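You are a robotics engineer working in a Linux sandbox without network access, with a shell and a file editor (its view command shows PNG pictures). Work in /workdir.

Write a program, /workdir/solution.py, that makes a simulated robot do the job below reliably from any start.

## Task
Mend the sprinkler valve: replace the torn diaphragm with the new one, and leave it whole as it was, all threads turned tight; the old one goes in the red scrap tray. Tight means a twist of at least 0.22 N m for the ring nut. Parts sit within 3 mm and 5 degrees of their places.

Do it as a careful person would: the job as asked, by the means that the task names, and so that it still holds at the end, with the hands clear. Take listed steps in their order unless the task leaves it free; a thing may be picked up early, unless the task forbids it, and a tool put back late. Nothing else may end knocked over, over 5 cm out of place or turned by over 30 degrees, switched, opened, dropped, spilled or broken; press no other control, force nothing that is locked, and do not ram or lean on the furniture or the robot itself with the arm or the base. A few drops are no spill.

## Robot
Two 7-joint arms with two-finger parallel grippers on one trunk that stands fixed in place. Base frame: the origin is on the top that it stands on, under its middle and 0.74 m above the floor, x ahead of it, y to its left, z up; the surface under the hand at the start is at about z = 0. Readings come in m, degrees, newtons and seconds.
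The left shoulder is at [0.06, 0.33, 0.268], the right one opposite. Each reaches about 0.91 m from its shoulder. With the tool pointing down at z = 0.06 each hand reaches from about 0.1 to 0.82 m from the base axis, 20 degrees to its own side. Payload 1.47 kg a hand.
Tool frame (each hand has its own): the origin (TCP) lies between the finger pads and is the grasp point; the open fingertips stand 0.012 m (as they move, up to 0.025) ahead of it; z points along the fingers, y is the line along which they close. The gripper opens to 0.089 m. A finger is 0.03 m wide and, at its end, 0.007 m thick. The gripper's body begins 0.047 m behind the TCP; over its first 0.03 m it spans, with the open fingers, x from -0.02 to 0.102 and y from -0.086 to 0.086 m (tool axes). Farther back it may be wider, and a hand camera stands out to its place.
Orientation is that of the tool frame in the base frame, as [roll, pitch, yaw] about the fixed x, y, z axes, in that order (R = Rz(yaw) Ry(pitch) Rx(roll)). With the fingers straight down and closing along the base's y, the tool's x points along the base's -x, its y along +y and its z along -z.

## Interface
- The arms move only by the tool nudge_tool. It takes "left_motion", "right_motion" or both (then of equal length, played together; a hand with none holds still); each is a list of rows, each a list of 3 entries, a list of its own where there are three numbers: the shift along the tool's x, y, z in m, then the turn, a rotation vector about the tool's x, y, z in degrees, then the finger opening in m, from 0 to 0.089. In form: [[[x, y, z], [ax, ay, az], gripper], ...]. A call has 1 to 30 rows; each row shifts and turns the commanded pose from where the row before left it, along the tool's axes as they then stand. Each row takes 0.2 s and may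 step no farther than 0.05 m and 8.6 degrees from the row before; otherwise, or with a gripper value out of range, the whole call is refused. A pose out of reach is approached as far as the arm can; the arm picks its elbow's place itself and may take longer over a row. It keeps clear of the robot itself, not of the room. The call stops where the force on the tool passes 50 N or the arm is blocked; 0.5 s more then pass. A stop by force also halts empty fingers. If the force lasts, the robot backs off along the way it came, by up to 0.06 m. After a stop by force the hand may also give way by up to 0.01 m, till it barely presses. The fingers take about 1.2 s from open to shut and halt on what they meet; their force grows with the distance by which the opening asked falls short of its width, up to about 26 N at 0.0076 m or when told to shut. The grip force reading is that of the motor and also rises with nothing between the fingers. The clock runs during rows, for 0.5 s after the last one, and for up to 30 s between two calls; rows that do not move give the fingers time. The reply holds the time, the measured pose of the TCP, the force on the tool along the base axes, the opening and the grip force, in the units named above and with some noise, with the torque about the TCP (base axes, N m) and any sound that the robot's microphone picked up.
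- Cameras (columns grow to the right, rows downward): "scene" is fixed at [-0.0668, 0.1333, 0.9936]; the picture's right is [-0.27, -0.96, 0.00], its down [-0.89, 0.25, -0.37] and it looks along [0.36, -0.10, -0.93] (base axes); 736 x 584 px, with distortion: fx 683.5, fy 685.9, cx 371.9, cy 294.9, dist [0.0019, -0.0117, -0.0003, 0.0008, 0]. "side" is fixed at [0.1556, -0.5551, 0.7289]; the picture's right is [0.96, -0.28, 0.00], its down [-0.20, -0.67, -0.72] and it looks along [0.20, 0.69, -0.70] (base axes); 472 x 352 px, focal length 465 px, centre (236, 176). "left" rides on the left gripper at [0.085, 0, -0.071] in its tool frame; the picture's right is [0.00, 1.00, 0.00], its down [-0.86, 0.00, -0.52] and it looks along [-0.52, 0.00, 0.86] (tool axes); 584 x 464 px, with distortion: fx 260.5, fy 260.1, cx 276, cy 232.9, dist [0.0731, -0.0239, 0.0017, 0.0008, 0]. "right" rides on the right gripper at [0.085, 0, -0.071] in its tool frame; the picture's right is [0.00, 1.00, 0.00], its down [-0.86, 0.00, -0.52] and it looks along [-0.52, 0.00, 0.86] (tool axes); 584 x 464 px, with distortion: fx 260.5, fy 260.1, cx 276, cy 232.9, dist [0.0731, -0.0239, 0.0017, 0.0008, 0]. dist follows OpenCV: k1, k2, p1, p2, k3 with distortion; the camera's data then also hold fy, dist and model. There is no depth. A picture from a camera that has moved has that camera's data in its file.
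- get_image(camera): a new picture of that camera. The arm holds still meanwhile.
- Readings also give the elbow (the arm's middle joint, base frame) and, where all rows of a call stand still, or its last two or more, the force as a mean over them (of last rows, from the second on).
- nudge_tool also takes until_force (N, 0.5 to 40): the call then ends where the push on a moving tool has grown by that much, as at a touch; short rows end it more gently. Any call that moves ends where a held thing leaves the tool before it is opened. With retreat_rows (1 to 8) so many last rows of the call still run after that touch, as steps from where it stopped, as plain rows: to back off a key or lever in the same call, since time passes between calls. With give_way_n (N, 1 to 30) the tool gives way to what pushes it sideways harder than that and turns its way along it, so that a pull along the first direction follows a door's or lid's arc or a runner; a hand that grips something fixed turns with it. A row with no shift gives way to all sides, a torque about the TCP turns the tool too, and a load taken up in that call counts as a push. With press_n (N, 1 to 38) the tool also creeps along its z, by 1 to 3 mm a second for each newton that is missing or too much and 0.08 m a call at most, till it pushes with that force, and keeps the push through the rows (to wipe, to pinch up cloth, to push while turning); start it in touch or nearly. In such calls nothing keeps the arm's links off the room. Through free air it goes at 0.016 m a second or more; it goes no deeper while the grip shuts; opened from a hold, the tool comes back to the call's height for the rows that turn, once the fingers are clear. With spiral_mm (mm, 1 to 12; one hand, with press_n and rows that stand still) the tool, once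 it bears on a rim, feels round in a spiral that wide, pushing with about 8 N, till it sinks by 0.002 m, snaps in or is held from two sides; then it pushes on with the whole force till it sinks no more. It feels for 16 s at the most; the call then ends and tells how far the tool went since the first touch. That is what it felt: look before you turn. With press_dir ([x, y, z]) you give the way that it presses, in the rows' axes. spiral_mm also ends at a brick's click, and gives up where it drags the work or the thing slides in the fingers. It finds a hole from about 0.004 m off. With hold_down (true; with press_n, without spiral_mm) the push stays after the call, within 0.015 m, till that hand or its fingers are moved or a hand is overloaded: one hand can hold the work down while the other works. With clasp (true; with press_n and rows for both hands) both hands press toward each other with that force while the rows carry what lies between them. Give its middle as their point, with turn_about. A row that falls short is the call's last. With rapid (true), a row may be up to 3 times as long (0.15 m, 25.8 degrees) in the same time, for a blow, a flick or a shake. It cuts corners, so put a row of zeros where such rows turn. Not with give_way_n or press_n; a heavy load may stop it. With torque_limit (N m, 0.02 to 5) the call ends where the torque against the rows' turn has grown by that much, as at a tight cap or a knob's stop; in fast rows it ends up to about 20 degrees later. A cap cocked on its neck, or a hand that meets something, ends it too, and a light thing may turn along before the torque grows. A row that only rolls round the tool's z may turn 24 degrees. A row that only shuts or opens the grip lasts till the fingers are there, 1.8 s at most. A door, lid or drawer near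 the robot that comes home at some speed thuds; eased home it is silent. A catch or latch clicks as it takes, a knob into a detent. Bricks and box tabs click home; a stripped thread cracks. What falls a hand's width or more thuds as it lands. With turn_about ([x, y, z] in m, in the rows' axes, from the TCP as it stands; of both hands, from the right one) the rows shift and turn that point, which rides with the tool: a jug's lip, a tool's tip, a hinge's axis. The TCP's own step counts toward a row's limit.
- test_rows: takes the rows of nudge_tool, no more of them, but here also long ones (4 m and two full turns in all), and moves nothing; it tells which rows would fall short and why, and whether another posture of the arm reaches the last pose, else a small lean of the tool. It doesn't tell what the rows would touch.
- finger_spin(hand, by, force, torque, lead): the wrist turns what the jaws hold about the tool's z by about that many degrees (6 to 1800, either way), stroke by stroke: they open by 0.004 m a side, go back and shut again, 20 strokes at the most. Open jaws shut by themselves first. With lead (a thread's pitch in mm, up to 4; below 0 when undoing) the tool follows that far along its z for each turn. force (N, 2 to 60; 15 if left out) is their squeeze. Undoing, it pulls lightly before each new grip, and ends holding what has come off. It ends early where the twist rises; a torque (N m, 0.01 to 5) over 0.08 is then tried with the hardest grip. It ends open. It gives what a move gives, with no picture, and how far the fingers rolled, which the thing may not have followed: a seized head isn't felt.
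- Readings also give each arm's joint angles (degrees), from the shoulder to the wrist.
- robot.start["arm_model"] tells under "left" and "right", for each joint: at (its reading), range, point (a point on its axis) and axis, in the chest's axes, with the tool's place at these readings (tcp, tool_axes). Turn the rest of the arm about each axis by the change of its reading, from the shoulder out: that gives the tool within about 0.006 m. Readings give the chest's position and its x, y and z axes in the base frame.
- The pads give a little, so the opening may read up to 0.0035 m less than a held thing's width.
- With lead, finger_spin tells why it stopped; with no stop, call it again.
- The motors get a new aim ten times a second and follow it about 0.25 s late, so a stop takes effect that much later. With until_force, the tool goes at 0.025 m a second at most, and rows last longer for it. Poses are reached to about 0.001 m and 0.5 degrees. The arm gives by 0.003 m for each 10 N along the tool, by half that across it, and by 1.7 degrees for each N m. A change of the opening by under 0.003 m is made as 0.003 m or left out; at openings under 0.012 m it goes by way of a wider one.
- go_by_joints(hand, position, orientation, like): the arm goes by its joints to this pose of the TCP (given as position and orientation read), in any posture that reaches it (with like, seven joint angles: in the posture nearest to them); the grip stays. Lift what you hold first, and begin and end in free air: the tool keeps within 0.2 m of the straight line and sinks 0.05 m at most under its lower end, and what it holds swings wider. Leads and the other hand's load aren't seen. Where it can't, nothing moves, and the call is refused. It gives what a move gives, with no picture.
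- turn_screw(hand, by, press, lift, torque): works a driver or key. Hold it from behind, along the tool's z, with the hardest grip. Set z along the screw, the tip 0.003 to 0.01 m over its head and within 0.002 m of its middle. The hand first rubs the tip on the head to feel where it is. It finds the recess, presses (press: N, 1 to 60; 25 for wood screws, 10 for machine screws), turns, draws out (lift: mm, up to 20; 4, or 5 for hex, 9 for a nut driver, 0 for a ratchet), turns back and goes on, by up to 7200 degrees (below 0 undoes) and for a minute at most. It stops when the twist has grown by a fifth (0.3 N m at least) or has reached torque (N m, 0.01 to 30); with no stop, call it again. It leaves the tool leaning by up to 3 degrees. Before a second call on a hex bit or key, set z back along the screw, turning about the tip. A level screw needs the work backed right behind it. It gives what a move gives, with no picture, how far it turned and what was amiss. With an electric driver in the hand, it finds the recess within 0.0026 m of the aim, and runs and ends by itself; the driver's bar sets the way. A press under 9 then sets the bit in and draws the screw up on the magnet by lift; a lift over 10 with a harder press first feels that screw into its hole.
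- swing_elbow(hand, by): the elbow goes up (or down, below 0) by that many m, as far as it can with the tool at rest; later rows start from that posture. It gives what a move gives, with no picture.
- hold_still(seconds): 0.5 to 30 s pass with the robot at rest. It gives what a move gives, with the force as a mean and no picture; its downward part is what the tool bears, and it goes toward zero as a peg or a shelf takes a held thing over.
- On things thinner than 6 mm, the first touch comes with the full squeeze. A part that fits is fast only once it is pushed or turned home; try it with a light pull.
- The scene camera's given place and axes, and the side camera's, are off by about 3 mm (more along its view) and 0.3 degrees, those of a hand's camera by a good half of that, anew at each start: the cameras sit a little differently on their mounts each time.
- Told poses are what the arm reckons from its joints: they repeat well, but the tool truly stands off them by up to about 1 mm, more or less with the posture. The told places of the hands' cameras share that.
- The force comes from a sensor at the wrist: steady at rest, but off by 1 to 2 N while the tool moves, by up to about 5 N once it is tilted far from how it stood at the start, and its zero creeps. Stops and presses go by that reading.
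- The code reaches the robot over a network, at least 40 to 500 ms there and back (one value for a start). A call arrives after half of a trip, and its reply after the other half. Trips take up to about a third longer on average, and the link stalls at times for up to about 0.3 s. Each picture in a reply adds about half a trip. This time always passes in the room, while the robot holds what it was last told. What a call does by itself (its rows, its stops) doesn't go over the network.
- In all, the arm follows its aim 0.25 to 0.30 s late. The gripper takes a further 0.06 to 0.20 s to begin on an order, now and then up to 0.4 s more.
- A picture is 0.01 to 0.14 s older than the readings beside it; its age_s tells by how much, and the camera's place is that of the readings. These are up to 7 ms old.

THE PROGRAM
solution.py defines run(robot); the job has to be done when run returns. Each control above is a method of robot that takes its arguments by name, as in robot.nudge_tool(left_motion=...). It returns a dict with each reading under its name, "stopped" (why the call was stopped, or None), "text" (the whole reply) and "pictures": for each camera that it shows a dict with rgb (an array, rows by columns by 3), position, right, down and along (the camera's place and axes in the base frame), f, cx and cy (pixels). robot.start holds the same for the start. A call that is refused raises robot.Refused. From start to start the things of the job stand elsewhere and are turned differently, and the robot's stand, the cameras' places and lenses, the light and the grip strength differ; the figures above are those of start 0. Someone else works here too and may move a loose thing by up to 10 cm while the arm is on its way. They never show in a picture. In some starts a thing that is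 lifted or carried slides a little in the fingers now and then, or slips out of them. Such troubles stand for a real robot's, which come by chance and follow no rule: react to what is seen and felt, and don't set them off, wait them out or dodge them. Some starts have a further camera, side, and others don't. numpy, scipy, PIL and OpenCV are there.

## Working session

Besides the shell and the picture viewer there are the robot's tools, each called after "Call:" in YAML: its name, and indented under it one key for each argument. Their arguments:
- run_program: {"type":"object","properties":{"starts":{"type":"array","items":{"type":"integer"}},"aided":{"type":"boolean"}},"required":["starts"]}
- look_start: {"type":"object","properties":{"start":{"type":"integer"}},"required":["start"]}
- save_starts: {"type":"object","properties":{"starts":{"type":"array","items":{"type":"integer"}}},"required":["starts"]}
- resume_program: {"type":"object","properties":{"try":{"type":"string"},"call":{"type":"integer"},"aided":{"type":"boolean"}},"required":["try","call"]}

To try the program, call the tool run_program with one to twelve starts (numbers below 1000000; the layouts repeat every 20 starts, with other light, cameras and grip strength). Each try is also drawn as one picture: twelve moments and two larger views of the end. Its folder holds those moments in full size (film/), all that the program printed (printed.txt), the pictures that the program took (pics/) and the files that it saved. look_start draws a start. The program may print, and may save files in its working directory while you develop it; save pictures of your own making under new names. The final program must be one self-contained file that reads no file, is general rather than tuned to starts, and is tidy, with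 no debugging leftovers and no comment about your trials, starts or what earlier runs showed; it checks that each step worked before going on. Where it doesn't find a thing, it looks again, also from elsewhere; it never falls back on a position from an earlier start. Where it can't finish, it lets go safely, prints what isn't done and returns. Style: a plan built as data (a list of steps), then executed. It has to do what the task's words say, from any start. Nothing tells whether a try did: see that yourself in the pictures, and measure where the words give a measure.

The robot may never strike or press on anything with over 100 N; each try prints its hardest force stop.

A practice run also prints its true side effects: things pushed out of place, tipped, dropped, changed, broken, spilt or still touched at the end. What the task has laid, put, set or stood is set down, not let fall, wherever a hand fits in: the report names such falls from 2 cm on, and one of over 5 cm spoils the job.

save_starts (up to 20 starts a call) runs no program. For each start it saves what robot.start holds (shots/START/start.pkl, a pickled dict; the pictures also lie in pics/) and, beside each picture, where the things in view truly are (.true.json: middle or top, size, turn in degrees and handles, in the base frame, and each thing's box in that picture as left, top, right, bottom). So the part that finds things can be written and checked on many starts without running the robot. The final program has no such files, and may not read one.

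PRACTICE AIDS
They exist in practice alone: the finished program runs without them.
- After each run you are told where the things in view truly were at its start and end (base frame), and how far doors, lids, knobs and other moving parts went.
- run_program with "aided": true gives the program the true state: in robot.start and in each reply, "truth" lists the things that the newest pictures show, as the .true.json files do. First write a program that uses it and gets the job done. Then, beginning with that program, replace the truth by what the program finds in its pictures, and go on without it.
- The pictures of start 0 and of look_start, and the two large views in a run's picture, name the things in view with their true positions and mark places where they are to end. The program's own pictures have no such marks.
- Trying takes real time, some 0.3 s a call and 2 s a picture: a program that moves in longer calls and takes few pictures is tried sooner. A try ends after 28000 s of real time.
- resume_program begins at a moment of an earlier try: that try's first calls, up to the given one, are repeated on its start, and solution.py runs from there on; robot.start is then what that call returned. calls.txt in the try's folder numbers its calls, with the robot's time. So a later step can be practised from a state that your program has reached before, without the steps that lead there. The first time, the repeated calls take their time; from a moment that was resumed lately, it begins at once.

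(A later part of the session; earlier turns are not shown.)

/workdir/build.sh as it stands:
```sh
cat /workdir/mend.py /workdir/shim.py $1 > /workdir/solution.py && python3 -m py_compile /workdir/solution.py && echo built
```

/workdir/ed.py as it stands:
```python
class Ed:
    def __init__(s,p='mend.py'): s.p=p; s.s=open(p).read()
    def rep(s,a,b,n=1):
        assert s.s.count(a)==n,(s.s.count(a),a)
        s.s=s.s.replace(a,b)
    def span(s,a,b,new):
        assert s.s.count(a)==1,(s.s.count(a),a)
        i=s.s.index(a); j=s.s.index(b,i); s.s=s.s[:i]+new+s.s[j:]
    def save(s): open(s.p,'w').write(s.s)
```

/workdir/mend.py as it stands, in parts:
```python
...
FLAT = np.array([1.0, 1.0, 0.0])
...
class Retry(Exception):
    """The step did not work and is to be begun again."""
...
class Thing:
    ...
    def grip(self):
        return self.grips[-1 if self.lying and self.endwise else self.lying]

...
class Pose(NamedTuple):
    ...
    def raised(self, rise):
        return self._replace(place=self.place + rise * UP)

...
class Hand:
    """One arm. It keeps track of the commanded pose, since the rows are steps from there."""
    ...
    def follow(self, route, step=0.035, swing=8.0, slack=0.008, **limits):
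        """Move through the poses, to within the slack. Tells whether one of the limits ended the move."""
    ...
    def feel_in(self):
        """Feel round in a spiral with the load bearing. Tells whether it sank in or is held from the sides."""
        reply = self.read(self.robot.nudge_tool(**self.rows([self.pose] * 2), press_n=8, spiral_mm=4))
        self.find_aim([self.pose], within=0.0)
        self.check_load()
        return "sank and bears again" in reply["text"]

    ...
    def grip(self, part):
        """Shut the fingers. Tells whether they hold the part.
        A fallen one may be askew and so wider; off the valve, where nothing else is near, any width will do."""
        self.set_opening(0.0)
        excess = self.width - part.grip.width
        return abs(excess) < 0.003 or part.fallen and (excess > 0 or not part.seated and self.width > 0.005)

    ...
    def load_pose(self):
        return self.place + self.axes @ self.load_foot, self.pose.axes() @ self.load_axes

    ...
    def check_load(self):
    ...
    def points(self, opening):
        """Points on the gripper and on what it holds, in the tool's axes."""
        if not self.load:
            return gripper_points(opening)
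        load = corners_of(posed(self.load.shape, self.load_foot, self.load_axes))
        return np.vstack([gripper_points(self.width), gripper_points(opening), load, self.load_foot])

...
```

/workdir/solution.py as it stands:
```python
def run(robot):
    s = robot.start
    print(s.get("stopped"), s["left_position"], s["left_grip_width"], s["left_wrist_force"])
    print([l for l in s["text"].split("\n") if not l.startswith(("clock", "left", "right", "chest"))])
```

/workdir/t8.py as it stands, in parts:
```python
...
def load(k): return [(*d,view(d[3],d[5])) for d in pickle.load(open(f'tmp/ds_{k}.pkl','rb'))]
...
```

```bash
cd /workdir && cat > e38.py <<'EOF'
from ed import Ed
e = Ed()
e.rep('''    def set_opening(self, opening):
''', '''    def is_caught(self):
        """Ease the load off what it bears on and pull lightly. Tells whether it is held there."""
        self.follow([self.pose.raised(0.004)], step=0.002)
        return self.follow([self.pose.raised(0.012)], step=0.002, until_force=6)

    def set_opening(self, opening):
''')
e.span('    def check_load(self):', '    def points(self, opening):', '''    def check_load(self):
        """Notice a load that has shifted or gone. A good grip that has shrunk by half is on something else."""
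        part = self.load
        if part and abs(self.width - self.load_width) > 0.003:
            self.set_opening(0.0)
            gone = self.width < (0.002 if part.fallen else self.load_width / 2)
            part.fallen, self.load_width = True, self.width
            if gone:
                self.load = None
                part.place, part.axes, part.lost = self.load_pose()[0] * FLAT, np.eye(3), True
                self.set_opening(part.grip.opening)
                raise Retry("it slipped out of the fingers")

''')
e.rep('''        if not -0.006 < gap < 0.0025 and not (0 < gap < 0.013 and hand.feel_in()):
''', '''        sunk = -0.006 < gap < 0.0025 or 0 < gap < 0.013 and hand.feel_in()
        if not sunk and not (part is self.nut and hand.is_caught()):
''')
e.save()
EOF
python3 e38.py && cat > inject5.py <<'EOF'


# ---- practice only: the nut seems to bear 5 mm early, as after a slide in the fingers
_state = dict(n=0)
_lower = Hand.lower
def _lower2(self, goal, beyond=0.03):
    if beyond == 0.008 and self.load.colour == "grey" and _state["n"] < 2:
        _state["n"] += 1
        goal = goal.raised(-0.005)
    return _lower(self, goal, beyond)
Hand.lower = _lower2
_caught = Hand.is_caught
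def _caught2(self):
    r = _caught(self); print("CAUGHT", r); return r
Hand.is_caught = _caught2
EOF
sh build.sh inject5.py; awk 'length > 120' mend.py | wc -l
```

```text
built
0
```

Call:
run_program:
  starts: [19,15,6,12,2,8]
  aided: true

```text
start 19: the program ran to its end; ended at 393 s after 197 calls; force stops 0; side effects: none; picture: runs/052_start19/film.png
truly, at the start (base frame, m): new diaphragm middle [0.369, -0.095, 0.014], turned 77.0 degrees; valve bonnet middle [0.28, 0.07, 0.107], turned -90.0 degrees; ring nut middle [0.28, 0.07, 0.082], turned -90.0 degrees; red scrap tray top [0.172, -0.125, 0.004], turned -45.0 degrees; leaflet middle [0.538, 0.144, 0.133], turned -89.0 degrees; red scrap tray middle [0.172, -0.125, 0.013], turned -45.0 degrees
truly, at the end (base frame, m): new diaphragm middle [0.28, 0.07, 0.084], turned 77.0 degrees; valve bonnet middle [0.281, 0.07, 0.107], turned -89.0 degrees; ring nut middle [0.28, 0.07, 0.082], turned 80.0 degrees; torn diaphragm middle [0.171, -0.127, 0.018], turned -90.0 degrees; red scrap tray top [0.172, -0.125, 0.004], turned -45.0 degrees; leaflet middle [0.538, 0.144, 0.133], turned -89.0 degrees; red scrap tray middle [0.172, -0.125, 0.013], turned -45.0 degrees
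The valve is mended and tight, and the torn diaphragm is in the scrap tray.

start 15: the program ran to its end; ended at 415 s after 199 calls; force stops 0; side effects: none; picture: runs/052_start15/film.png
truly, at the start (base frame, m): new diaphragm middle [0.147, 0.031, 0.014], turned 69.0 degrees; valve bonnet middle [0.23, 0.07, 0.107], turned -90.0 degrees; ring nut middle [0.23, 0.07, 0.082], turned -90.0 degrees; red scrap tray top [0.186, -0.182, 0.004], turned -153.0 degrees; leaflet middle [0.472, -0.028, 0.133], turned -100.0 degrees; red scrap tray middle [0.186, -0.182, 0.013], turned -153.0 degrees
truly, at the end (base frame, m): new diaphragm middle [0.23, 0.07, 0.084], turned 69.0 degrees; valve bonnet middle [0.23, 0.07, 0.107], turned -91.0 degrees; ring nut middle [0.23, 0.07, 0.082], turned 78.0 degrees; torn diaphragm middle [0.185, -0.181, 0.018], turned -90.0 degrees; red scrap tray top [0.186, -0.182, 0.004], turned -153.0 degrees; leaflet middle [0.472, -0.028, 0.133], turned -100.0 degrees; red scrap tray middle [0.186, -0.182, 0.013], turned -153.0 degrees
CAUGHT True
The valve is mended and tight, and the torn diaphragm is in the scrap tray.

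start 6: the program ran to its end; ended at 434 s after 225 calls; force stops 0; side effects: none; picture: runs/052_start6/film.png
truly, at the start (base frame, m): new diaphragm middle [0.167, -0.023, 0.014], turned 138.0 degrees; valve bonnet middle [0.33, 0.12, 0.107], turned -90.0 degrees; ring nut middle [0.33, 0.12, 0.082], turned -90.0 degrees; red scrap tray top [0.346, -0.134, 0.004], turned 97.0 degrees; red scrap tray middle [0.346, -0.134, 0.013], turned 97.0 degrees; leaflet middle [0.557, 0.237, 0.133], turned -94.0 degrees
truly, at the end (base frame, m): new diaphragm middle [0.33, 0.12, 0.084], turned 138.0 degrees; valve bonnet middle [0.33, 0.12, 0.107], turned -94.0 degrees; ring nut middle [0.33, 0.12, 0.082], turned 83.0 degrees; torn diaphragm middle [0.345, -0.132, 0.018], turned -90.0 degrees; red scrap tray top [0.346, -0.134, 0.004], turned 97.0 degrees; leaflet middle [0.557, 0.237, 0.133], turned -94.0 degrees; red scrap tray middle [0.346, -0.134, 0.013], turned 97.0 degrees
insert new diaphragm: it is not where it was; trying again
insert spring: it did not sink into its seat; trying again
The valve is mended and tight, and the torn diaphragm is in the scrap tray.

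start 12: the program ran to its end; ended at 412 s after 204 calls; force stops 0; side effects: none; picture: runs/052_start12/film.png
truly, at the start (base frame, m): new diaphragm middle [0.327, 0.154, 0.014], turned -153.0 degrees; valve bonnet middle [0.23, 0.22, 0.107], turned -90.0 degrees; ring nut middle [0.23, 0.22, 0.082], turned -90.0 degrees; red scrap tray top [0.29, -0.05, 0.004], turned -90.0 degrees; leaflet middle [0.513, 0.301, 0.133], turned -86.0 degrees; red scrap tray middle [0.29, -0.05, 0.013], turned -90.0 degrees
truly, at the end (base frame, m): new diaphragm middle [0.23, 0.22, 0.084], turned -154.0 degrees; valve bonnet middle [0.23, 0.22, 0.107], turned -90.0 degrees; ring nut middle [0.23, 0.22, 0.082], turned 104.0 degrees; torn diaphragm middle [0.292, -0.049, 0.018], turned -90.0 degrees; red scrap tray top [0.291, -0.049, 0.004], turned -90.0 degrees; leaflet middle [0.513, 0.301, 0.133], turned -86.0 degrees; red scrap tray middle [0.291, -0.049, 0.013], turned -90.0 degrees
CAUGHT True
The valve is mended and tight, and the torn diaphragm is in the scrap tray.

start 2: the program ran to its end; ended at 375 s after 193 calls; force stops 0; side effects: none; picture: runs/052_start2/film.png
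truly, at the start (base frame, m): new diaphragm middle [0.188, -0.1, 0.014], turned 41.0 degrees; valve bonnet middle [0.38, 0.12, 0.107], turned -90.0 degrees; ring nut middle [0.38, 0.12, 0.082], turned -90.0 degrees; red scrap tray top [0.325, -0.149, 0.004], turned -165.0 degrees; leaflet middle [0.624, 0.082, 0.133], turned -106.0 degrees; red scrap tray middle [0.325, -0.149, 0.013], turned -165.0 degrees
truly, at the end (base frame, m): new diaphragm middle [0.38, 0.12, 0.084], turned 41.0 degrees; valve bonnet middle [0.38, 0.12, 0.107], turned -88.0 degrees; ring nut middle [0.38, 0.12, 0.082], turned 116.0 degrees; torn diaphragm middle [0.325, -0.15, 0.018], turned -97.0 degrees; red scrap tray top [0.325, -0.149, 0.004], turned -165.0 degrees; leaflet middle [0.624, 0.082, 0.133], turned -106.0 degrees; red scrap tray middle [0.325, -0.149, 0.013], turned -165.0 degrees
The valve is mended and tight, and the torn diaphragm is in the scrap tray.

start 8: the program ran to its end; ended at 445 s after 200 calls; force stops 0; side effects: none; picture: runs/052_start8/film.png
truly, at the start (base frame, m): new diaphragm middle [0.231, -0.328, 0.014], turned -93.0 degrees; valve bonnet middle [0.23, 0.07, 0.107], turned -90.0 degrees; ring nut middle [0.23, 0.07, 0.082], turned -90.0 degrees; red scrap tray top [0.258, -0.146, 0.004], turned -6.0 degrees; leaflet middle [0.485, 0.102, 0.133], turned -99.0 degrees; red scrap tray middle [0.258, -0.146, 0.013], turned -6.0 degrees
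truly, at the end (base frame, m): new diaphragm middle [0.23, 0.07, 0.084], turned -93.0 degrees; valve bonnet middle [0.23, 0.07, 0.107], turned -91.0 degrees; ring nut middle [0.23, 0.07, 0.082], turned 81.0 degrees; torn diaphragm middle [0.259, -0.146, 0.018], turned -88.0 degrees; red scrap tray top [0.258, -0.146, 0.004], turned -6.0 degrees; leaflet middle [0.485, 0.102, 0.133], turned -99.0 degrees; red scrap tray middle [0.258, -0.146, 0.013], turned -6.0 degrees
insert new diaphragm: it is not where it was; trying again
The valve is mended and tight, and the torn diaphragm is in the scrap tray.
```

```bash
cd /workdir && cp mend.py solution.py && python3 -m py_compile solution.py && wc -l solution.py && diff old_mend_047.py solution.py
```

```text
1305 solution.py
604a605,609
>     def is_caught(self):
>         """Ease the load off what it bears on and pull lightly. Tells whether it is held there."""
>         self.follow([self.pose.raised(0.004)], step=0.002)
>         return self.follow([self.pose.raised(0.012)], step=0.002, until_force=6)
> 
631c636,638
<         if self.load and abs(self.width - self.load_width) > 0.003:
---
>         """Notice a load that has shifted or gone. A good grip that has shrunk by half is on something else."""
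>         part = self.load
>         if part and abs(self.width - self.load_width) > 0.003:
633,635c640,643
<             self.load.fallen, self.load_width = True, self.width
<             if self.width < 0.002:
<                 part, self.load = self.load, None
---
>             gone = self.width < (0.002 if part.fallen else self.load_width / 2)
>             part.fallen, self.load_width = True, self.width
>             if gone:
>                 self.load = None
636a645
>                 self.set_opening(part.grip.opening)
1206c1215,1216
<         if not -0.006 < gap < 0.0025 and not (0 < gap < 0.013 and hand.feel_in()):
---
>         sunk = -0.006 < gap < 0.0025 or 0 < gap < 0.013 and hand.feel_in()
>         if not sunk and not (part is self.nut and hand.is_caught()):
```

```bash
cd /workdir && sed -n 1,420p solution.py
```

```text
"""Mend the sprinkler valve: swap the torn diaphragm for the new one and close the valve tight.

Things are found by matching the outlines of simple solids to the colours in the pictures.
The valve's axis is then felt with the fingers, which also calibrates the hand's camera.
Lengths are in metres and angles in degrees.
"""
import contextlib
import itertools
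import math
from dataclasses import dataclass, field, replace
from typing import NamedTuple

import cv2
import numpy as np
from scipy.spatial.transform import Rotation

PLAN = [
    ("survey", None),
    ("centre_on_valve", None),
    ("unscrew", "ring nut"),
    ("set_aside", "ring nut"),
    ("set_aside", "bonnet"),
    ("set_aside", "spring"),
    ("scrap", "torn diaphragm"),
    ("insert", "new diaphragm"),
    ("insert", "spring"),
    ("insert", "bonnet"),
    ("screw_on", "ring nut"),
    ("withdraw", None),
]
RESTS_ON = {"spring": "new diaphragm", "bonnet": "spring", "ring nut": "bonnet"}
ATTEMPTS = 16

UP = np.array([0.0, 0.0, 1.0])
FLAT = np.array([1.0, 1.0, 0.0])
PITCH = 0.003
MOST_TURNING = 2200                 # over twice what the nut's thread takes
TIGHT = 0.4                         # N m, well over the 0.22 that is asked
NUT_TIGHT_AT = 0.072                # height of the nut's foot when it is home
TRAY_FLOOR = 0.004
STROKES = [(-112, 112), (-135, 45), (-45, 135), (-125, 25), (-25, 125), (-70, 70), (-125, -15), (15, 125)]
RIGHTING_LEANS = (-55.0, 35.0)      # a lying part is taken at the first lean and stood up at the second
SHOULDERS = {"left": np.array([0.06, 0.33, 0.0]), "right": np.array([0.06, -0.33, 0.0])}
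SHOULDER_HEIGHT = 0.268
TUCKED = [40, -35, -45, 120, -27, 97]       # the first six joints of an arm at rest with its elbow held outward


class Retry(Exception):
    """The step did not work and is to be begun again."""


class Stuck(Retry):
    """An arm has been held up."""

    def __init__(self, hand):
        super().__init__("the arm did not get where it was sent")
        self.hand = hand


class GiveUp(Exception):
    """The job cannot be finished."""


# ---------------------------------------------------------------------------------------------
# Shapes: lists of (material, corners of a convex solid), from the foot upward.

def turn(axis, degrees):
    return Rotation.from_euler(axis, degrees, degrees=True).as_matrix()


def azimuth(direction):
    return math.degrees(math.atan2(direction[1], direction[0]))


def nearest_turn(angle, near):
    """The same angle, give or take whole turns, that lies nearest to another."""
    return near + (angle - near + 180) % 360 - 180


def drum(radius, low, high, top_radius=None):
    a = np.linspace(0, 2 * np.pi, 32, endpoint=False)
    return np.vstack([np.column_stack([r * np.cos(a), r * np.sin(a), np.full_like(a, z)])
                      for r, z in ((radius, low), (top_radius or radius, high))])


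def pipe(radius, half_length):
    return drum(radius, -half_length, half_length)[:, [0, 2, 1]] + 0.037 * UP


def box(xs, ys, zs):
    return np.array([[x, y, z] for x in xs for y in ys for z in zs])


def posed(shape, place, axes=np.eye(3)):
    return [(material, corners @ axes.T + place) for material, corners in shape]


def corners_of(shape):
    return np.vstack([corners for _, corners in shape])


def diaphragm(disc, stem):
    return [(disc, drum(0.019, 0.0005, 0.004)), (stem, drum(0.0048, 0.004, 0.0245))]


BODY = [("board", box((-0.045, 0.045), (-0.14, 0.14), (0.0, 0.012))), ("white", pipe(0.0155, 0.13)),
        ("dark", pipe(0.018, 0.05)), ("dark", drum(0.0245, 0.025, 0.081))]
FITTINGS = [("any", pipe(0.02, 0.138))] + [("any", box((-0.043, 0.043), (0.1 * end, 0.138 * end), (0.0, 0.015)))
                                           for end in (-1, 1)]
NUT = [("grey", drum(0.029, 0.001, 0.0172)), ("hole", drum(0.016, 0.0152, 0.0152))]
BONNET = [("green", drum(0.0235, 0.006, 0.009)), ("green", drum(0.016, 0.009, 0.026)),
          ("green", drum(0.016, 0.026, 0.032, 0.0115)), ("dark", drum(0.0115, 0.032, 0.0595))]
SPRING = [("coil", drum(0.008, -0.0005, 0.0245))]
TRAY = [("red", np.vstack([drum(0.011, 0.0, 0.024) + at for at in box((-0.048, 0.048), (-0.038, 0.038), (0,))]))]
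VALVE_TOP = posed(NUT[:1], NUT_TIGHT_AT * UP) + posed(BONNET[1:], 0.075 * UP)
ROBOT = [("any", corners) for corners in
         [drum(0.052, 0.0, 0.06), box((-0.06, 0.067), (-0.026, 0.026), (0.08, 0.115)),
          box((-0.09, 0.015), (-0.03, 0.03), (0.1, 0.25))]
         + [drum(r, 0.0, h) + at for r, h in ((0.064, 0.02), (0.05, 0.25)) for at in SHOULDERS.values()]]


def fingertip(opening):
    """How far the fingertips stand ahead of the TCP."""
    return 0.012 + 0.013 * math.sqrt(max(0.0, 1 - (opening / 0.089) ** 2))


def fingers(opening):
    tip, half = fingertip(opening), opening / 2
    shape = []
    for side in (-1, 1):
        end = box((-0.015, 0.015), (side * half, side * (half + 0.007)), (tip,))
        knuckle = box((-0.015, 0.015), (side * half, side * (half + 0.02)), (tip - 0.04,))
        root = box((-0.018, 0.018), (side * 0.01, side * (0.055 + 0.7 * half)), (-0.047,))
        shape += [("any", np.vstack([end, knuckle])), ("any", np.vstack([knuckle, root]))]
    return shape


def gripper_points(opening):
    """Points that fill the gripper, in the tool's axes."""
    linkage = [box((-0.022, 0.022), (0.0, side * (0.068 + 0.2 * opening)), (-0.08, -0.045)) for side in (-1, 1)]
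    housing = box((-0.038, 0.038), (-0.052, 0.052), (-0.15, -0.075))
    camera = box((0.022, 0.105), (-0.02, 0.02), (-0.1, -0.053))
    blend = np.linspace([1, 0], [0, 1], 6)
    weights = np.kron(np.kron(blend, blend), blend)
    return np.vstack([weights @ corners for corners in [*linkage, housing, camera, *(c for _, c in fingers(opening))]])


class Grip(NamedTuple):
    tips: float                 # how far up a part's axis the fingertips come
    width: float                # the part's width there
    opening: float              # how wide the fingers open around it


@dataclass(eq=False)
class Thing:
    shape: list
    colour: str                 # the material by which it is spotted
    grips: tuple = ()           # for a part of the valve: when it stands, when it lies and, if that differs, endwise
    tilts: tuple = ()           # of its axis, in the ways in which it can lie
    seat: float = 0.0           # height of its foot when it is put into the valve
    seated: bool = False
    place: np.ndarray = None    # its foot, as last known
    axes: np.ndarray = field(default_factory=lambda: np.eye(3))
    heading: float = None       # the hand's heading when it was set down
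    lost: bool = True
    fallen: bool = False        # it may lie any way up, or rest on something
    endwise: bool = False       # it lies where the fingers do not fit at its sides
    misses: list = field(default_factory=list)      # where it seemed to be, but could not be taken
    doubts: int = 0             # how often it did not show between the fingers
    refusals: int = 0           # how often it did not sink into its seat

    @property
    def lying(self):
        return bool(self.axes[2, 2] < 0.5)

    @property
    def grip(self):
        return self.grips[-1 if self.lying and self.endwise else self.lying]

    @property
    def play(self):
        """How far it can slide down in the fingers and still be held."""
        return corners_of(self.shape)[:, 2].max() + 0.004 - self.grips[0].tips

    def solids(self):
        return posed(self.shape, self.place, self.axes)

    def middle(self):
        return corners_of(self.solids()).mean(axis=0) * FLAT

    def stances(self):
        """The ways in which it may rest on the table, as (height of its foot, axes)."""
        if not self.grips:
            return [(0.0, turn("z", angle)) for angle in range(0, 180, 15)]
        stances = [(0.0, np.eye(3) if self.lying else self.axes)]
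        for tilt in self.tilts if self.fallen else ():
            height = -np.min(corners_of(self.shape) @ turn("y", tilt)[2])
            angles = range(0, 360, 20) if tilt < 180 else (0,)
            stances += [(height, turn("z", angle) @ turn("y", tilt)) for angle in angles]
        return stances


def job_things():
    stem, rim = Grip(0.014, 0.0084, 0.026), Grip(0.006, 0.039, 0.058)
    nut = Grip(0.0045, 0.0587, 0.075), Grip(0.014, 0.0587, 0.078)
    bonnet = Grip(0.0385, 0.024, 0.042), Grip(0.052, 0.024, 0.05), Grip(0.028, 0.05, 0.085)
    spring = Grip(0.0105, 0.0158, 0.032), Grip(0.016, 0.0158, 0.04), Grip(0.012, 0.0158, 0.046)
    return {
        "valve": Thing(BODY + VALVE_TOP, "green"),
        "tray": Thing(TRAY, "red"),
        "ring nut": Thing(NUT, "grey", nut, tilts=(90, 180), seat=0.080, seated=True),
        "bonnet": Thing(BONNET, "green", bonnet, tilts=(103,), seat=0.075, seated=True),
        "spring": Thing(SPRING, "coil", spring, tilts=(90,), seat=0.074, seated=True),
        "torn diaphragm": Thing(diaphragm("worn", "any"), "worn", (stem, rim), tilts=(125,), seat=0.070, seated=True),
        "new diaphragm": Thing(diaphragm("blue", "white"), "blue", (stem, rim), tilts=(125,), seat=0.070),
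    }


# ---------------------------------------------------------------------------------------------
# Seeing

def ramp(value, zero, one):
    return np.clip((value - zero) / (one - zero), 0.0, 1.0)


def blur(image, sigma):
    return cv2.GaussianBlur(image, (0, 0), sigma)


def window(image, low, high):
    """The part of an image between two pixel corners, zero outside it."""
    shift = np.float32([[1, 0, -low[0]], [0, 1, -low[1]]])
    return cv2.warpAffine(image, shift, tuple(map(int, high - low)), flags=cv2.INTER_NEAREST)


def materials(rgb, seen):
    """How much each pixel looks like each material, judged against the colour of the table's wood."""
    log = np.log(blur(np.float32(rgb), 0.7) + 6)
    tone = np.dstack([log[..., 0] - log[..., 1], log[..., 2] - log[..., 1], log.mean(axis=2)])
    sample = tone[::4, ::4][seen[::4, ::4] > 0]
    wood = np.array([0.09, -0.3, 0.0])
    for width in (0.1, 0.06, 0.04, 0.03, 0.03):
        weight = np.exp(-np.sum((sample - wood)[:, :2] ** 2, axis=1) / (2 * width ** 2)) + 1e-12
        wood = weight @ sample / weight.sum()
    red, blue, light = np.moveaxis(tone - np.float32(wood), 2, 0)
    cool, green = blue - red, -blue - red
    looks = {"blue": ramp(cool, 0.45, 1.1), "green": ramp(green, 0.05, 0.45), "red": ramp(red, 0.25, 0.65)}
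    plain = 1 - np.maximum.reduce(list(looks.values()))
    pale = ramp(cool, 0.05, 0.22) * plain
    ground = blur(cv2.morphologyEx(blur(cool, 1.5), cv2.MORPH_OPEN, np.ones((41, 41))), 3)
    looks.update(board=ramp(-cool, 0.05, 0.18) * plain,
                 white=pale * ramp(light, -0.25, 0.15),
                 dark=np.maximum(pale * ramp(light, 0.15, -0.15), plain * ramp(light, -0.6, -1.0)),
                 grey=ramp(cool, 0.03, 0.3) * plain * ramp(light, 0.3, 0.05),
                 worn=ramp(cool, 0.03, 0.18) * plain,
                 coil=ramp(cool - ground, 0.03, 0.15) * plain,
                 wood=ramp(abs(cool), 0.14, 0.08) * ramp(abs(green), 0.14, 0.08) * ramp(light, -1.0, -0.7))
    looks["ground"] = np.maximum.reduce([looks["wood"], looks["board"], looks["red"]])
    return looks


class View:
    """One picture with its camera. `shift` corrects the camera's told place."""

    def __init__(self, picture, shift=0.0, gripper=None):
        self.eye = np.array(picture["position"]) + shift
        self.axes = np.array([picture["right"], picture["down"], picture["along"]])
        self.focal = np.array([picture["f"], picture.get("fy", picture["f"])])
        self.centre = np.array([picture["cx"], picture["cy"]])
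        self.dist = picture.get("dist", np.zeros(5))
        self.size = np.array(picture["rgb"].shape[1::-1])
        self.clear = np.ones(self.size[::-1], np.float32)
        if gripper:
            self.clear[int(0.9 * self.size[1]):] = 0
            self.clear *= 1 - self.covered(gripper)
        self.seen = self.clear
        self.looks = materials(picture["rgb"], self.clear)

    def project(self, points):
        local = (points - self.eye) @ self.axes.T
        flat = np.clip(local[..., :2] / np.maximum(local[..., 2:], 1e-3), -3.0, 3.0)
        x, y = flat[..., 0], flat[..., 1]
        k1, k2, p1, p2, k3 = self.dist
        rr = np.minimum(x * x + y * y, 2.2)
        scale = 1 + rr * (k1 + rr * (k2 + rr * k3))
        bent = [x * scale + 2 * p1 * x * y + p2 * (rr + 2 * x * x), y * scale + 2 * p2 * x * y + p1 * (rr + 2 * y * y)]
        return np.stack(bent, axis=-1) * self.focal + self.centre

    def covered(self, solids):
        mask = np.zeros(self.size[::-1], np.uint8)
        for _, corners in solids:
            if np.all((corners - self.eye) @ self.axes[2] > 0):
                cv2.fillConvexPoly(mask, cv2.convexHull(np.int32(self.project(corners))), 1)
        return cv2.dilate(mask, np.ones((5, 5)))

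    def ignore(self, solids):
        self.seen = self.clear * (1 - self.covered(solids))

    def sample(self, material, points):
        """How much the picture looks like the material at these points; zero where they are not seen."""
        image = np.float32(self.seen * self.looks.get(material, 1.0))
        pixels = np.float32(self.project(points)).reshape(len(points), -1, 2)
        return cv2.remap(image, pixels, None, cv2.INTER_LINEAR).reshape(points.shape[:-1])

    def share(self, material, place, radius):
        """The share of a circle, as far as it is seen, that shows the material."""
        circle = drum(radius, 0.0, 0.0) + place
        return self.sample(material, circle).sum() / max(self.sample("any", circle).sum(), 8.0)

    def match(self, solids, reach, edge):
        """Slide the solids' outlines over the picture. Gives the best level shift and its quality, 0 to 1."""
        middle = corners_of(solids).mean(axis=0)
        pixel = self.project(middle)
        if np.any(pixel < 0) or np.any(pixel > self.size) or np.linalg.norm(middle - self.eye) < 0.07:
            return np.zeros(3), 0.0
        per_metre = (self.project(middle + 0.001 * np.eye(3)[:2]) - pixel).T / 0.001
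        scale = np.abs(per_metre).sum(axis=1).max()
        sigma, slack = max(1.2, edge * scale), int(reach * scale) + 2
        pixels = self.project(corners_of(solids))
        low, high = np.int32(pixels.min(axis=0) - 3 * sigma), np.int32(pixels.max(axis=0) + 3 * sigma)
        names = sorted({material for material, _ in solids})
        canvas = np.zeros(3 * (high - low)[::-1], np.uint8)
        to_eye = self.eye - middle
        for material, corners in sorted(solids, key=lambda solid: (solid[0] == "hole", solid[1].mean(axis=0) @ to_eye)):
            hull = cv2.convexHull(np.int32(16 * (3 * (self.project(corners) - low) + 1)))
            cv2.fillConvexPoly(canvas, hull, names.index(material) + 1, shift=4)
        seen, around = window(self.seen, low, high), window(self.seen, low - slack, high + slack)
        response, whole, shown = 0.0, 1e-9, 0.0
        for label, material in enumerate(names, 1):
            if material in self.looks:
                mask = cv2.resize(np.float32(canvas == label), seen.shape[::-1], interpolation=cv2.INTER_AREA)
                mask = blur(mask, 0.8)
                kernel = mask - blur(mask, sigma)
                whole, shown = whole + np.sum(kernel * mask), shown + np.sum(kernel * mask * seen)
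                area = window(self.looks[material], low - slack, high + slack) * around
                response = response + cv2.matchTemplate(area, kernel * seen, cv2.TM_CCORR)
        row, column = np.unravel_index(np.argmax(response[1:-1, 1:-1]), (2 * slack - 1,) * 2)
        peak = response[row:row + 3, column:column + 3]
        fine = [np.clip((c - a) / max(2 * (2 * b - a - c), 1e-9), -1, 1) for a, b, c in (peak[1], peak[:, 1])]
        shift = np.linalg.solve(per_metre, np.array([column, row]) + 1 - slack + fine)
        return np.append(shift, 0.0), float(peak[1, 1] / max(shown, 0.5 * whole))

    def fit(self, shape, place, axes=np.eye(3), reach=0.008):
        """The best match near a place, as (quality, place, axes)."""
        for reach, edge in ((reach, 0.003), (0.002, 0.0015)):
            shift, quality = self.match(posed(shape, place, axes), reach, edge)
            place = place + shift
        return quality, place, axes

    def search(self, thing, zone):
        """The good matches for a thing, as (quality, place, axes), in a zone (a mask over the table's grid)."""
        coloured = corners_of([solid for solid in thing.shape if solid[0] == thing.colour])
        hits = GRID[zone & (self.sample(thing.colour, GRID + (coloured[:, 2].mean() + 0.005) * UP) > 0.45)]
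        rough = []
        for seed in np.unique(np.round(hits / 0.025), axis=0) * 0.025:
            for height, axes in thing.stances():
                place = seed - axes @ coloured.mean(axis=0) * FLAT + height * UP
                shift, quality = self.match(posed(thing.shape, place, axes), 0.018, 0.004)
                rough.append((quality, place + shift, axes))
        found = []
        for quality, place, axes in sorted(rough, key=lambda match: -match[0]):
            rivals = [other[1] for other in found if abs(other[2][2, 2] - axes[2, 2]) < 0.5]
            if quality > 0.25 and sum(np.linalg.norm(place - other) < 0.02 for other in rivals) <= bool(place[2]):
                best = self.fit(thing.shape, place, axes)
                for angle in (8, -8, 4, -4, 2, -2) if place[2] or not thing.grips else ():
                    other = self.fit(thing.shape, best[1], turn("z", angle) @ best[2])
                    best = other if other[0] > best[0] else best
                found.append(best)
        return found


# ---------------------------------------------------------------------------------------------
# The table as a map

CELL = 0.004
GRID = np.moveaxis(np.mgrid[-0.12:0.759:CELL, -0.62:0.619:CELL, 0:1], 0, -1)[:, :, 0]


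def cell(points):
    index = np.clip(np.round((points[..., :2] - GRID[0, 0, :2]) / CELL), 0, np.array(GRID.shape[:2]) - 1).astype(int)
    return index[..., 0], index[..., 1]


def disc(radius):
    return cv2.getStructuringElement(cv2.MORPH_ELLIPSE, (2 * round(radius / CELL) + 1,) * 2)


def depth_inside(mask):
    return cv2.distanceTransform(np.uint8(mask), cv2.DIST_L2, 5) * CELL


def distance_from(place):
    return np.linalg.norm((GRID - place) * FLAT, axis=2)


def relief(solids):
    heights = np.zeros(GRID.shape[:2], np.float32)
    for _, corners in sorted(solids, key=lambda solid: solid[1][:, 2].max()):
        outline = cv2.convexHull(np.int32(np.column_stack(cell(corners)[::-1])))
        cv2.fillConvexPoly(heights, outline, float(corners[:, 2].max()) + 0.002)
    return heights


def lowest(heights, points, pose):
    """The lowest height of the TCP, over the pose's place, at which points in the tool's axes clear the heights."""
    offsets = points @ pose.axes().T
    return float(np.max(heights[cell(offsets + pose.place)] - offsets[:, 2]))


class Table:
    """Where the table has been seen bare. The rest counts as tall and steep, like the leaflet on its stand."""

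    def __init__(self):
        self.bare = np.zeros(GRID.shape[:2], bool)
        self.top = self.bare

    def add(self, view, solids):
        view.ignore([])
        wood = (view.sample("wood", GRID) > 0.9) & (distance_from(view.eye) < 1.5 * view.eye[2])
        self.bare |= cv2.morphologyEx(np.uint8(wood), cv2.MORPH_OPEN, disc(0.02)) > 0
```

Call:
run_program:
  starts: [224,225,226,227,228,229,230,231,232,233,234,235]

```text
start 224: the program ran to its end; ended at 435 s after 190 calls; force stops 0; side effects: none; picture: runs/053_start224/film.png
truly, at the start (base frame, m): new diaphragm middle [0.143, 0.032, 0.014], turned -53.0 degrees; valve bonnet middle [0.23, 0.07, 0.107], turned -90.0 degrees; ring nut middle [0.23, 0.07, 0.082], turned -90.0 degrees; red scrap tray top [0.171, -0.208, 0.004], turned 108.0 degrees; leaflet middle [0.451, -0.006, 0.133], turned -108.0 degrees; red scrap tray middle [0.171, -0.208, 0.013], turned 108.0 degrees
truly, at the end (base frame, m): new diaphragm middle [0.23, 0.07, 0.084], turned -53.0 degrees; valve bonnet middle [0.23, 0.07, 0.107], turned -90.0 degrees; ring nut middle [0.23, 0.07, 0.082], turned 79.0 degrees; torn diaphragm middle [0.169, -0.208, 0.018], turned -89.0 degrees; red scrap tray top [0.171, -0.208, 0.004], turned 108.0 degrees; leaflet middle [0.451, -0.006, 0.133], turned -108.0 degrees; red scrap tray middle [0.171, -0.208, 0.013], turned 108.0 degrees
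The valve is mended and tight, and the torn diaphragm is in the scrap tray.

start 225: the program ran to its end; ended at 382 s after 198 calls; force stops 0; side effects: none; picture: runs/053_start225/film.png
truly, at the start (base frame, m): new diaphragm middle [0.184, -0.094, 0.014], turned 170.0 degrees; valve bonnet middle [0.38, 0.12, 0.107], turned -90.0 degrees; ring nut middle [0.38, 0.12, 0.082], turned -90.0 degrees; red scrap tray top [0.4, -0.074, 0.004], turned 8.0 degrees; leaflet middle [0.604, 0.171, 0.133], turned -85.0 degrees; red scrap tray middle [0.4, -0.074, 0.013], turned 8.0 degrees
truly, at the end (base frame, m): new diaphragm middle [0.38, 0.119, 0.084], turned 170.0 degrees; valve bonnet middle [0.38, 0.12, 0.107], turned -90.0 degrees; ring nut middle [0.38, 0.12, 0.082], turned 64.0 degrees; torn diaphragm middle [0.401, -0.074, 0.018], turned -90.0 degrees; red scrap tray top [0.4, -0.074, 0.004], turned 8.0 degrees; leaflet middle [0.604, 0.171, 0.133], turned -85.0 degrees; red scrap tray middle [0.4, -0.074, 0.013], turned 8.0 degrees
insert new diaphragm: it is not where it was; trying again
The valve is mended and tight, and the torn diaphragm is in the scrap tray.

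start 226: the program ran to its end; ended at 494 s after 224 calls; force stops 0; side effects: none; picture: runs/053_start226/film.png
truly, at the start (base frame, m): new diaphragm middle [0.167, -0.023, 0.014], turned 138.0 degrees; valve bonnet middle [0.33, 0.12, 0.107], turned -90.0 degrees; ring nut middle [0.33, 0.12, 0.082], turned -90.0 degrees; red scrap tray top [0.346, -0.134, 0.004], turned 97.0 degrees; leaflet middle [0.557, 0.237, 0.133], turned -94.0 degrees; red scrap tray middle [0.346, -0.134, 0.013], turned 97.0 degrees
truly, at the end (base frame, m): new diaphragm middle [0.33, 0.119, 0.084], turned 139.0 degrees; valve bonnet middle [0.33, 0.121, 0.107], turned -91.0 degrees; ring nut middle [0.33, 0.12, 0.082], turned 60.0 degrees; torn diaphragm middle [0.346, -0.133, 0.018], turned -90.0 degrees; red scrap tray top [0.346, -0.134, 0.004], turned 97.0 degrees; leaflet middle [0.557, 0.237, 0.133], turned -94.0 degrees; red scrap tray middle [0.346, -0.134, 0.013], turned 97.0 degrees
screw on ring nut: it did not sink into its seat; trying again
The valve is mended and tight, and the torn diaphragm is in the scrap tray.

start 227: the program ran to its end; ended at 391 s after 192 calls; force stops 0; side effects: none; picture: runs/053_start227/film.png
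truly, at the start (base frame, m): new diaphragm middle [0.245, -0.023, 0.014], turned -110.0 degrees; valve bonnet middle [0.23, 0.17, 0.107], turned -90.0 degrees; ring nut middle [0.23, 0.17, 0.082], turned -90.0 degrees; red scrap tray top [0.114, -0.119, 0.004], turned -9.0 degrees; leaflet middle [0.475, 0.085, 0.133], turned -73.0 degrees
truly, at the end (base frame, m): new diaphragm middle [0.23, 0.17, 0.084], turned -110.0 degrees; valve bonnet middle [0.231, 0.17, 0.107], turned -90.0 degrees; ring nut middle [0.23, 0.17, 0.082], turned 76.0 degrees; torn diaphragm middle [0.114, -0.12, 0.018], turned -105.0 degrees; red scrap tray top [0.114, -0.119, 0.004], turned -9.0 degrees; leaflet middle [0.475, 0.085, 0.133], turned -73.0 degrees; red scrap tray middle [0.114, -0.119, 0.013], turned -9.0 degrees
The valve is mended and tight, and the torn diaphragm is in the scrap tray.

start 228: the program ran to its end; ended at 422 s after 205 calls; force stops 0; side effects: none; picture: runs/053_start228/film.png
truly, at the start (base frame, m): new diaphragm middle [0.231, -0.328, 0.014], turned -93.0 degrees; valve bonnet middle [0.23, 0.07, 0.107], turned -90.0 degrees; ring nut middle [0.23, 0.07, 0.082], turned -90.0 degrees; red scrap tray top [0.258, -0.146, 0.004], turned -6.0 degrees; leaflet middle [0.485, 0.102, 0.133], turned -99.0 degrees; red scrap tray middle [0.258, -0.146, 0.013], turned -6.0 degrees
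truly, at the end (base frame, m): new diaphragm middle [0.23, 0.069, 0.084], turned -94.0 degrees; valve bonnet middle [0.23, 0.069, 0.107], turned -101.0 degrees; ring nut middle [0.23, 0.07, 0.082], turned 57.0 degrees; torn diaphragm middle [0.26, -0.146, 0.018], turned -90.0 degrees; red scrap tray top [0.258, -0.146, 0.004], turned -6.0 degrees; leaflet middle [0.485, 0.102, 0.133], turned -99.0 degrees; red scrap tray middle [0.258, -0.146, 0.013], turned -6.0 degrees
set aside bonnet: it slipped out of the fingers; trying again
The valve is mended and tight, and the torn diaphragm is in the scrap tray.

start 229: the program ran to its end; ended at 438 s after 220 calls; force stops 0; side effects: none; picture: runs/053_start229/film.png
truly, at the start (base frame, m): new diaphragm middle [0.171, -0.042, 0.014], turned 89.0 degrees; valve bonnet middle [0.28, 0.12, 0.107], turned -90.0 degrees; ring nut middle [0.28, 0.12, 0.082], turned -90.0 degrees; red scrap tray top [0.225, -0.16, 0.004], turned -175.0 degrees; leaflet middle [0.556, 0.007, 0.133], turned -90.0 degrees; red scrap tray middle [0.225, -0.16, 0.013], turned -175.0 degrees
truly, at the end (base frame, m): new diaphragm middle [0.28, 0.12, 0.084], turned 90.0 degrees; valve bonnet middle [0.28, 0.12, 0.107], turned -95.0 degrees; ring nut middle [0.28, 0.12, 0.082], turned 76.0 degrees; torn diaphragm middle [0.225, -0.161, 0.018], turned -91.0 degrees; red scrap tray top [0.225, -0.16, 0.004], turned -175.0 degrees; leaflet middle [0.556, 0.007, 0.133], turned -90.0 degrees; red scrap tray middle [0.225, -0.16, 0.013], turned -175.0 degrees
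insert bonnet: it did not sink into its seat; trying again
The valve is mended and tight, and the torn diaphragm is in the scrap tray.

start 230: the program ran to its end; ended at 465 s after 213 calls; force stops 0; side effects: none; picture: runs/053_start230/film.png
truly, at the start (base frame, m): new diaphragm middle [0.089, -0.048, 0.014], turned 15.0 degrees; valve bonnet middle [0.23, 0.17, 0.107], turned -90.0 degrees; ring nut middle [0.23, 0.17, 0.082], turned -90.0 degrees; red scrap tray top [0.202, -0.103, 0.004], turned 90.0 degrees; leaflet middle [0.453, 0.2, 0.133], turned -76.0 degrees; red scrap tray middle [0.202, -0.103, 0.013], turned 90.0 degrees
truly, at the end (base frame, m): new diaphragm middle [0.229, 0.17, 0.084], turned 18.0 degrees; valve bonnet middle [0.229, 0.17, 0.107], turned -90.0 degrees; ring nut middle [0.23, 0.17, 0.082], turned 61.0 degrees; torn diaphragm middle [0.204, -0.102, 0.018], turned -90.0 degrees; red scrap tray top [0.202, -0.103, 0.004], turned 90.0 degrees; leaflet middle [0.453, 0.2, 0.133], turned -76.0 degrees; red scrap tray middle [0.202, -0.103, 0.013], turned 90.0 degrees
insert new diaphragm: it has to be taken anew, straight and by the main hand; trying again
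The valve is mended and tight, and the torn diaphragm is in the scrap tray.

start 231: the program ran to its end; ended at 444 s after 195 calls; force stops 0; side effects: none; picture: runs/053_start231/film.png
truly, at the start (base frame, m): new diaphragm middle [0.221, -0.166, 0.014], turned -31.0 degrees; valve bonnet middle [0.28, 0.07, 0.107], turned -90.0 degrees; ring nut middle [0.28, 0.07, 0.082], turned -90.0 degrees; red scrap tray top [0.34, -0.2, 0.004], turned -90.0 degrees; leaflet middle [0.544, 0.144, 0.133], turned -102.0 degrees; red scrap tray middle [0.34, -0.2, 0.013], turned -90.0 degrees
truly, at the end (base frame, m): new diaphragm middle [0.28, 0.07, 0.084], turned -31.0 degrees; valve bonnet middle [0.28, 0.07, 0.107], turned -87.0 degrees; ring nut middle [0.28, 0.07, 0.082], turned 82.0 degrees; torn diaphragm middle [0.339, -0.199, 0.018], turned -90.0 degrees; red scrap tray top [0.34, -0.2, 0.004], turned -90.0 degrees; leaflet middle [0.544, 0.144, 0.133], turned -102.0 degrees; red scrap tray middle [0.34, -0.2, 0.013], turned -90.0 degrees
The valve is mended and tight, and the torn diaphragm is in the scrap tray.

start 232: the program ran to its end; ended at 401 s after 199 calls; force stops 0; side effects: none; picture: runs/053_start232/film.png
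truly, at the start (base frame, m): new diaphragm middle [0.327, 0.154, 0.014], turned -153.0 degrees; valve bonnet middle [0.23, 0.22, 0.107], turned -90.0 degrees; ring nut middle [0.23, 0.22, 0.082], turned -90.0 degrees; red scrap tray top [0.29, -0.05, 0.004], turned -90.0 degrees; leaflet middle [0.513, 0.301, 0.133], turned -86.0 degrees; red scrap tray middle [0.29, -0.05, 0.013], turned -90.0 degrees
truly, at the end (base frame, m): new diaphragm middle [0.23, 0.22, 0.084], turned -154.0 degrees; valve bonnet middle [0.23, 0.221, 0.107], turned -89.0 degrees; ring nut middle [0.23, 0.22, 0.082], turned 62.0 degrees; torn diaphragm middle [0.291, -0.049, 0.018], turned -91.0 degrees; red scrap tray top [0.29, -0.05, 0.004], turned -90.0 degrees; leaflet middle [0.513, 0.301, 0.133], turned -86.0 degrees; red scrap tray middle [0.29, -0.05, 0.013], turned -90.0 degrees
insert new diaphragm: it is not where it was; trying again
insert spring: it is not where it was; trying again
The valve is mended and tight, and the torn diaphragm is in the scrap tray.

start 233: the program ran to its end; ended at 374 s after 198 calls; force stops 0; side effects: none; picture: runs/053_start233/film.png
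truly, at the start (base frame, m): new diaphragm middle [0.212, -0.009, 0.014], turned 147.0 degrees; valve bonnet middle [0.38, 0.12, 0.107], turned -90.0 degrees; ring nut middle [0.38, 0.12, 0.082], turned -90.0 degrees; red scrap tray top [0.282, -0.142, 0.004], turned -131.0 degrees; red scrap tray middle [0.282, -0.142, 0.013], turned -131.0 degrees; leaflet middle [0.607, 0.096, 0.133], turned -106.0 degrees
truly, at the end (base frame, m): new diaphragm middle [0.38, 0.12, 0.084], turned 147.0 degrees; valve bonnet middle [0.381, 0.12, 0.107], turned -90.0 degrees; ring nut middle [0.38, 0.12, 0.082], turned 76.0 degrees; torn diaphragm middle [0.283, -0.139, 0.018], turned -105.0 degrees; red scrap tray top [0.282, -0.142, 0.004], turned -131.0 degrees; leaflet middle [0.607, 0.096, 0.133], turned -106.0 degrees; red scrap tray middle [0.282, -0.142, 0.013], turned -131.0 degrees
insert new diaphragm: it is not where it was; trying again
The valve is mended and tight, and the torn diaphragm is in the scrap tray.

start 234: the program ran to its end; ended at 447 s after 198 calls; force stops 0; side effects: none; picture: runs/053_start234/film.png
truly, at the start (base frame, m): new diaphragm middle [0.289, -0.11, 0.014], turned -34.0 degrees; valve bonnet middle [0.33, 0.12, 0.107], turned -90.0 degrees; ring nut middle [0.33, 0.12, 0.082], turned -90.0 degrees; red scrap tray top [0.39, -0.15, 0.004], turned -90.0 degrees; leaflet middle [0.541, 0.233, 0.133], turned -91.0 degrees; red scrap tray middle [0.39, -0.15, 0.013], turned -90.0 degrees
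truly, at the end (base frame, m): new diaphragm middle [0.33, 0.12, 0.084], turned -34.0 degrees; valve bonnet middle [0.33, 0.12, 0.107], turned -89.0 degrees; ring nut middle [0.33, 0.12, 0.082], turned 60.0 degrees; torn diaphragm middle [0.391, -0.15, 0.018], turned -90.0 degrees; red scrap tray top [0.39, -0.15, 0.004], turned -90.0 degrees; leaflet middle [0.541, 0.233, 0.133], turned -91.0 degrees; red scrap tray middle [0.39, -0.15, 0.013], turned -90.0 degrees
insert spring: it is not where it was; trying again
The valve is mended and tight, and the torn diaphragm is in the scrap tray.

start 235: the program ran to its end; ended at 435 s after 191 calls; force stops 0; side effects: none; picture: runs/053_start235/film.png
truly, at the start (base frame, m): new diaphragm middle [0.147, 0.031, 0.014], turned 69.0 degrees; valve bonnet middle [0.23, 0.07, 0.107], turned -90.0 degrees; ring nut middle [0.23, 0.07, 0.082], turned -90.0 degrees; red scrap tray top [0.186, -0.182, 0.004], turned -153.0 degrees; leaflet middle [0.472, -0.028, 0.133], turned -100.0 degrees; red scrap tray middle [0.186, -0.182, 0.013], turned -153.0 degrees
truly, at the end (base frame, m): new diaphragm middle [0.23, 0.07, 0.084], turned 70.0 degrees; valve bonnet middle [0.23, 0.069, 0.107], turned -90.0 degrees; ring nut middle [0.23, 0.07, 0.082], turned 78.0 degrees; torn diaphragm middle [0.186, -0.182, 0.018], turned -90.0 degrees; red scrap tray top [0.186, -0.182, 0.004], turned -153.0 degrees; leaflet middle [0.472, -0.028, 0.133], turned -100.0 degrees; red scrap tray middle [0.186, -0.182, 0.013], turned -153.0 degrees
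The valve is mended and tight, and the torn diaphragm is in the scrap tray.
```

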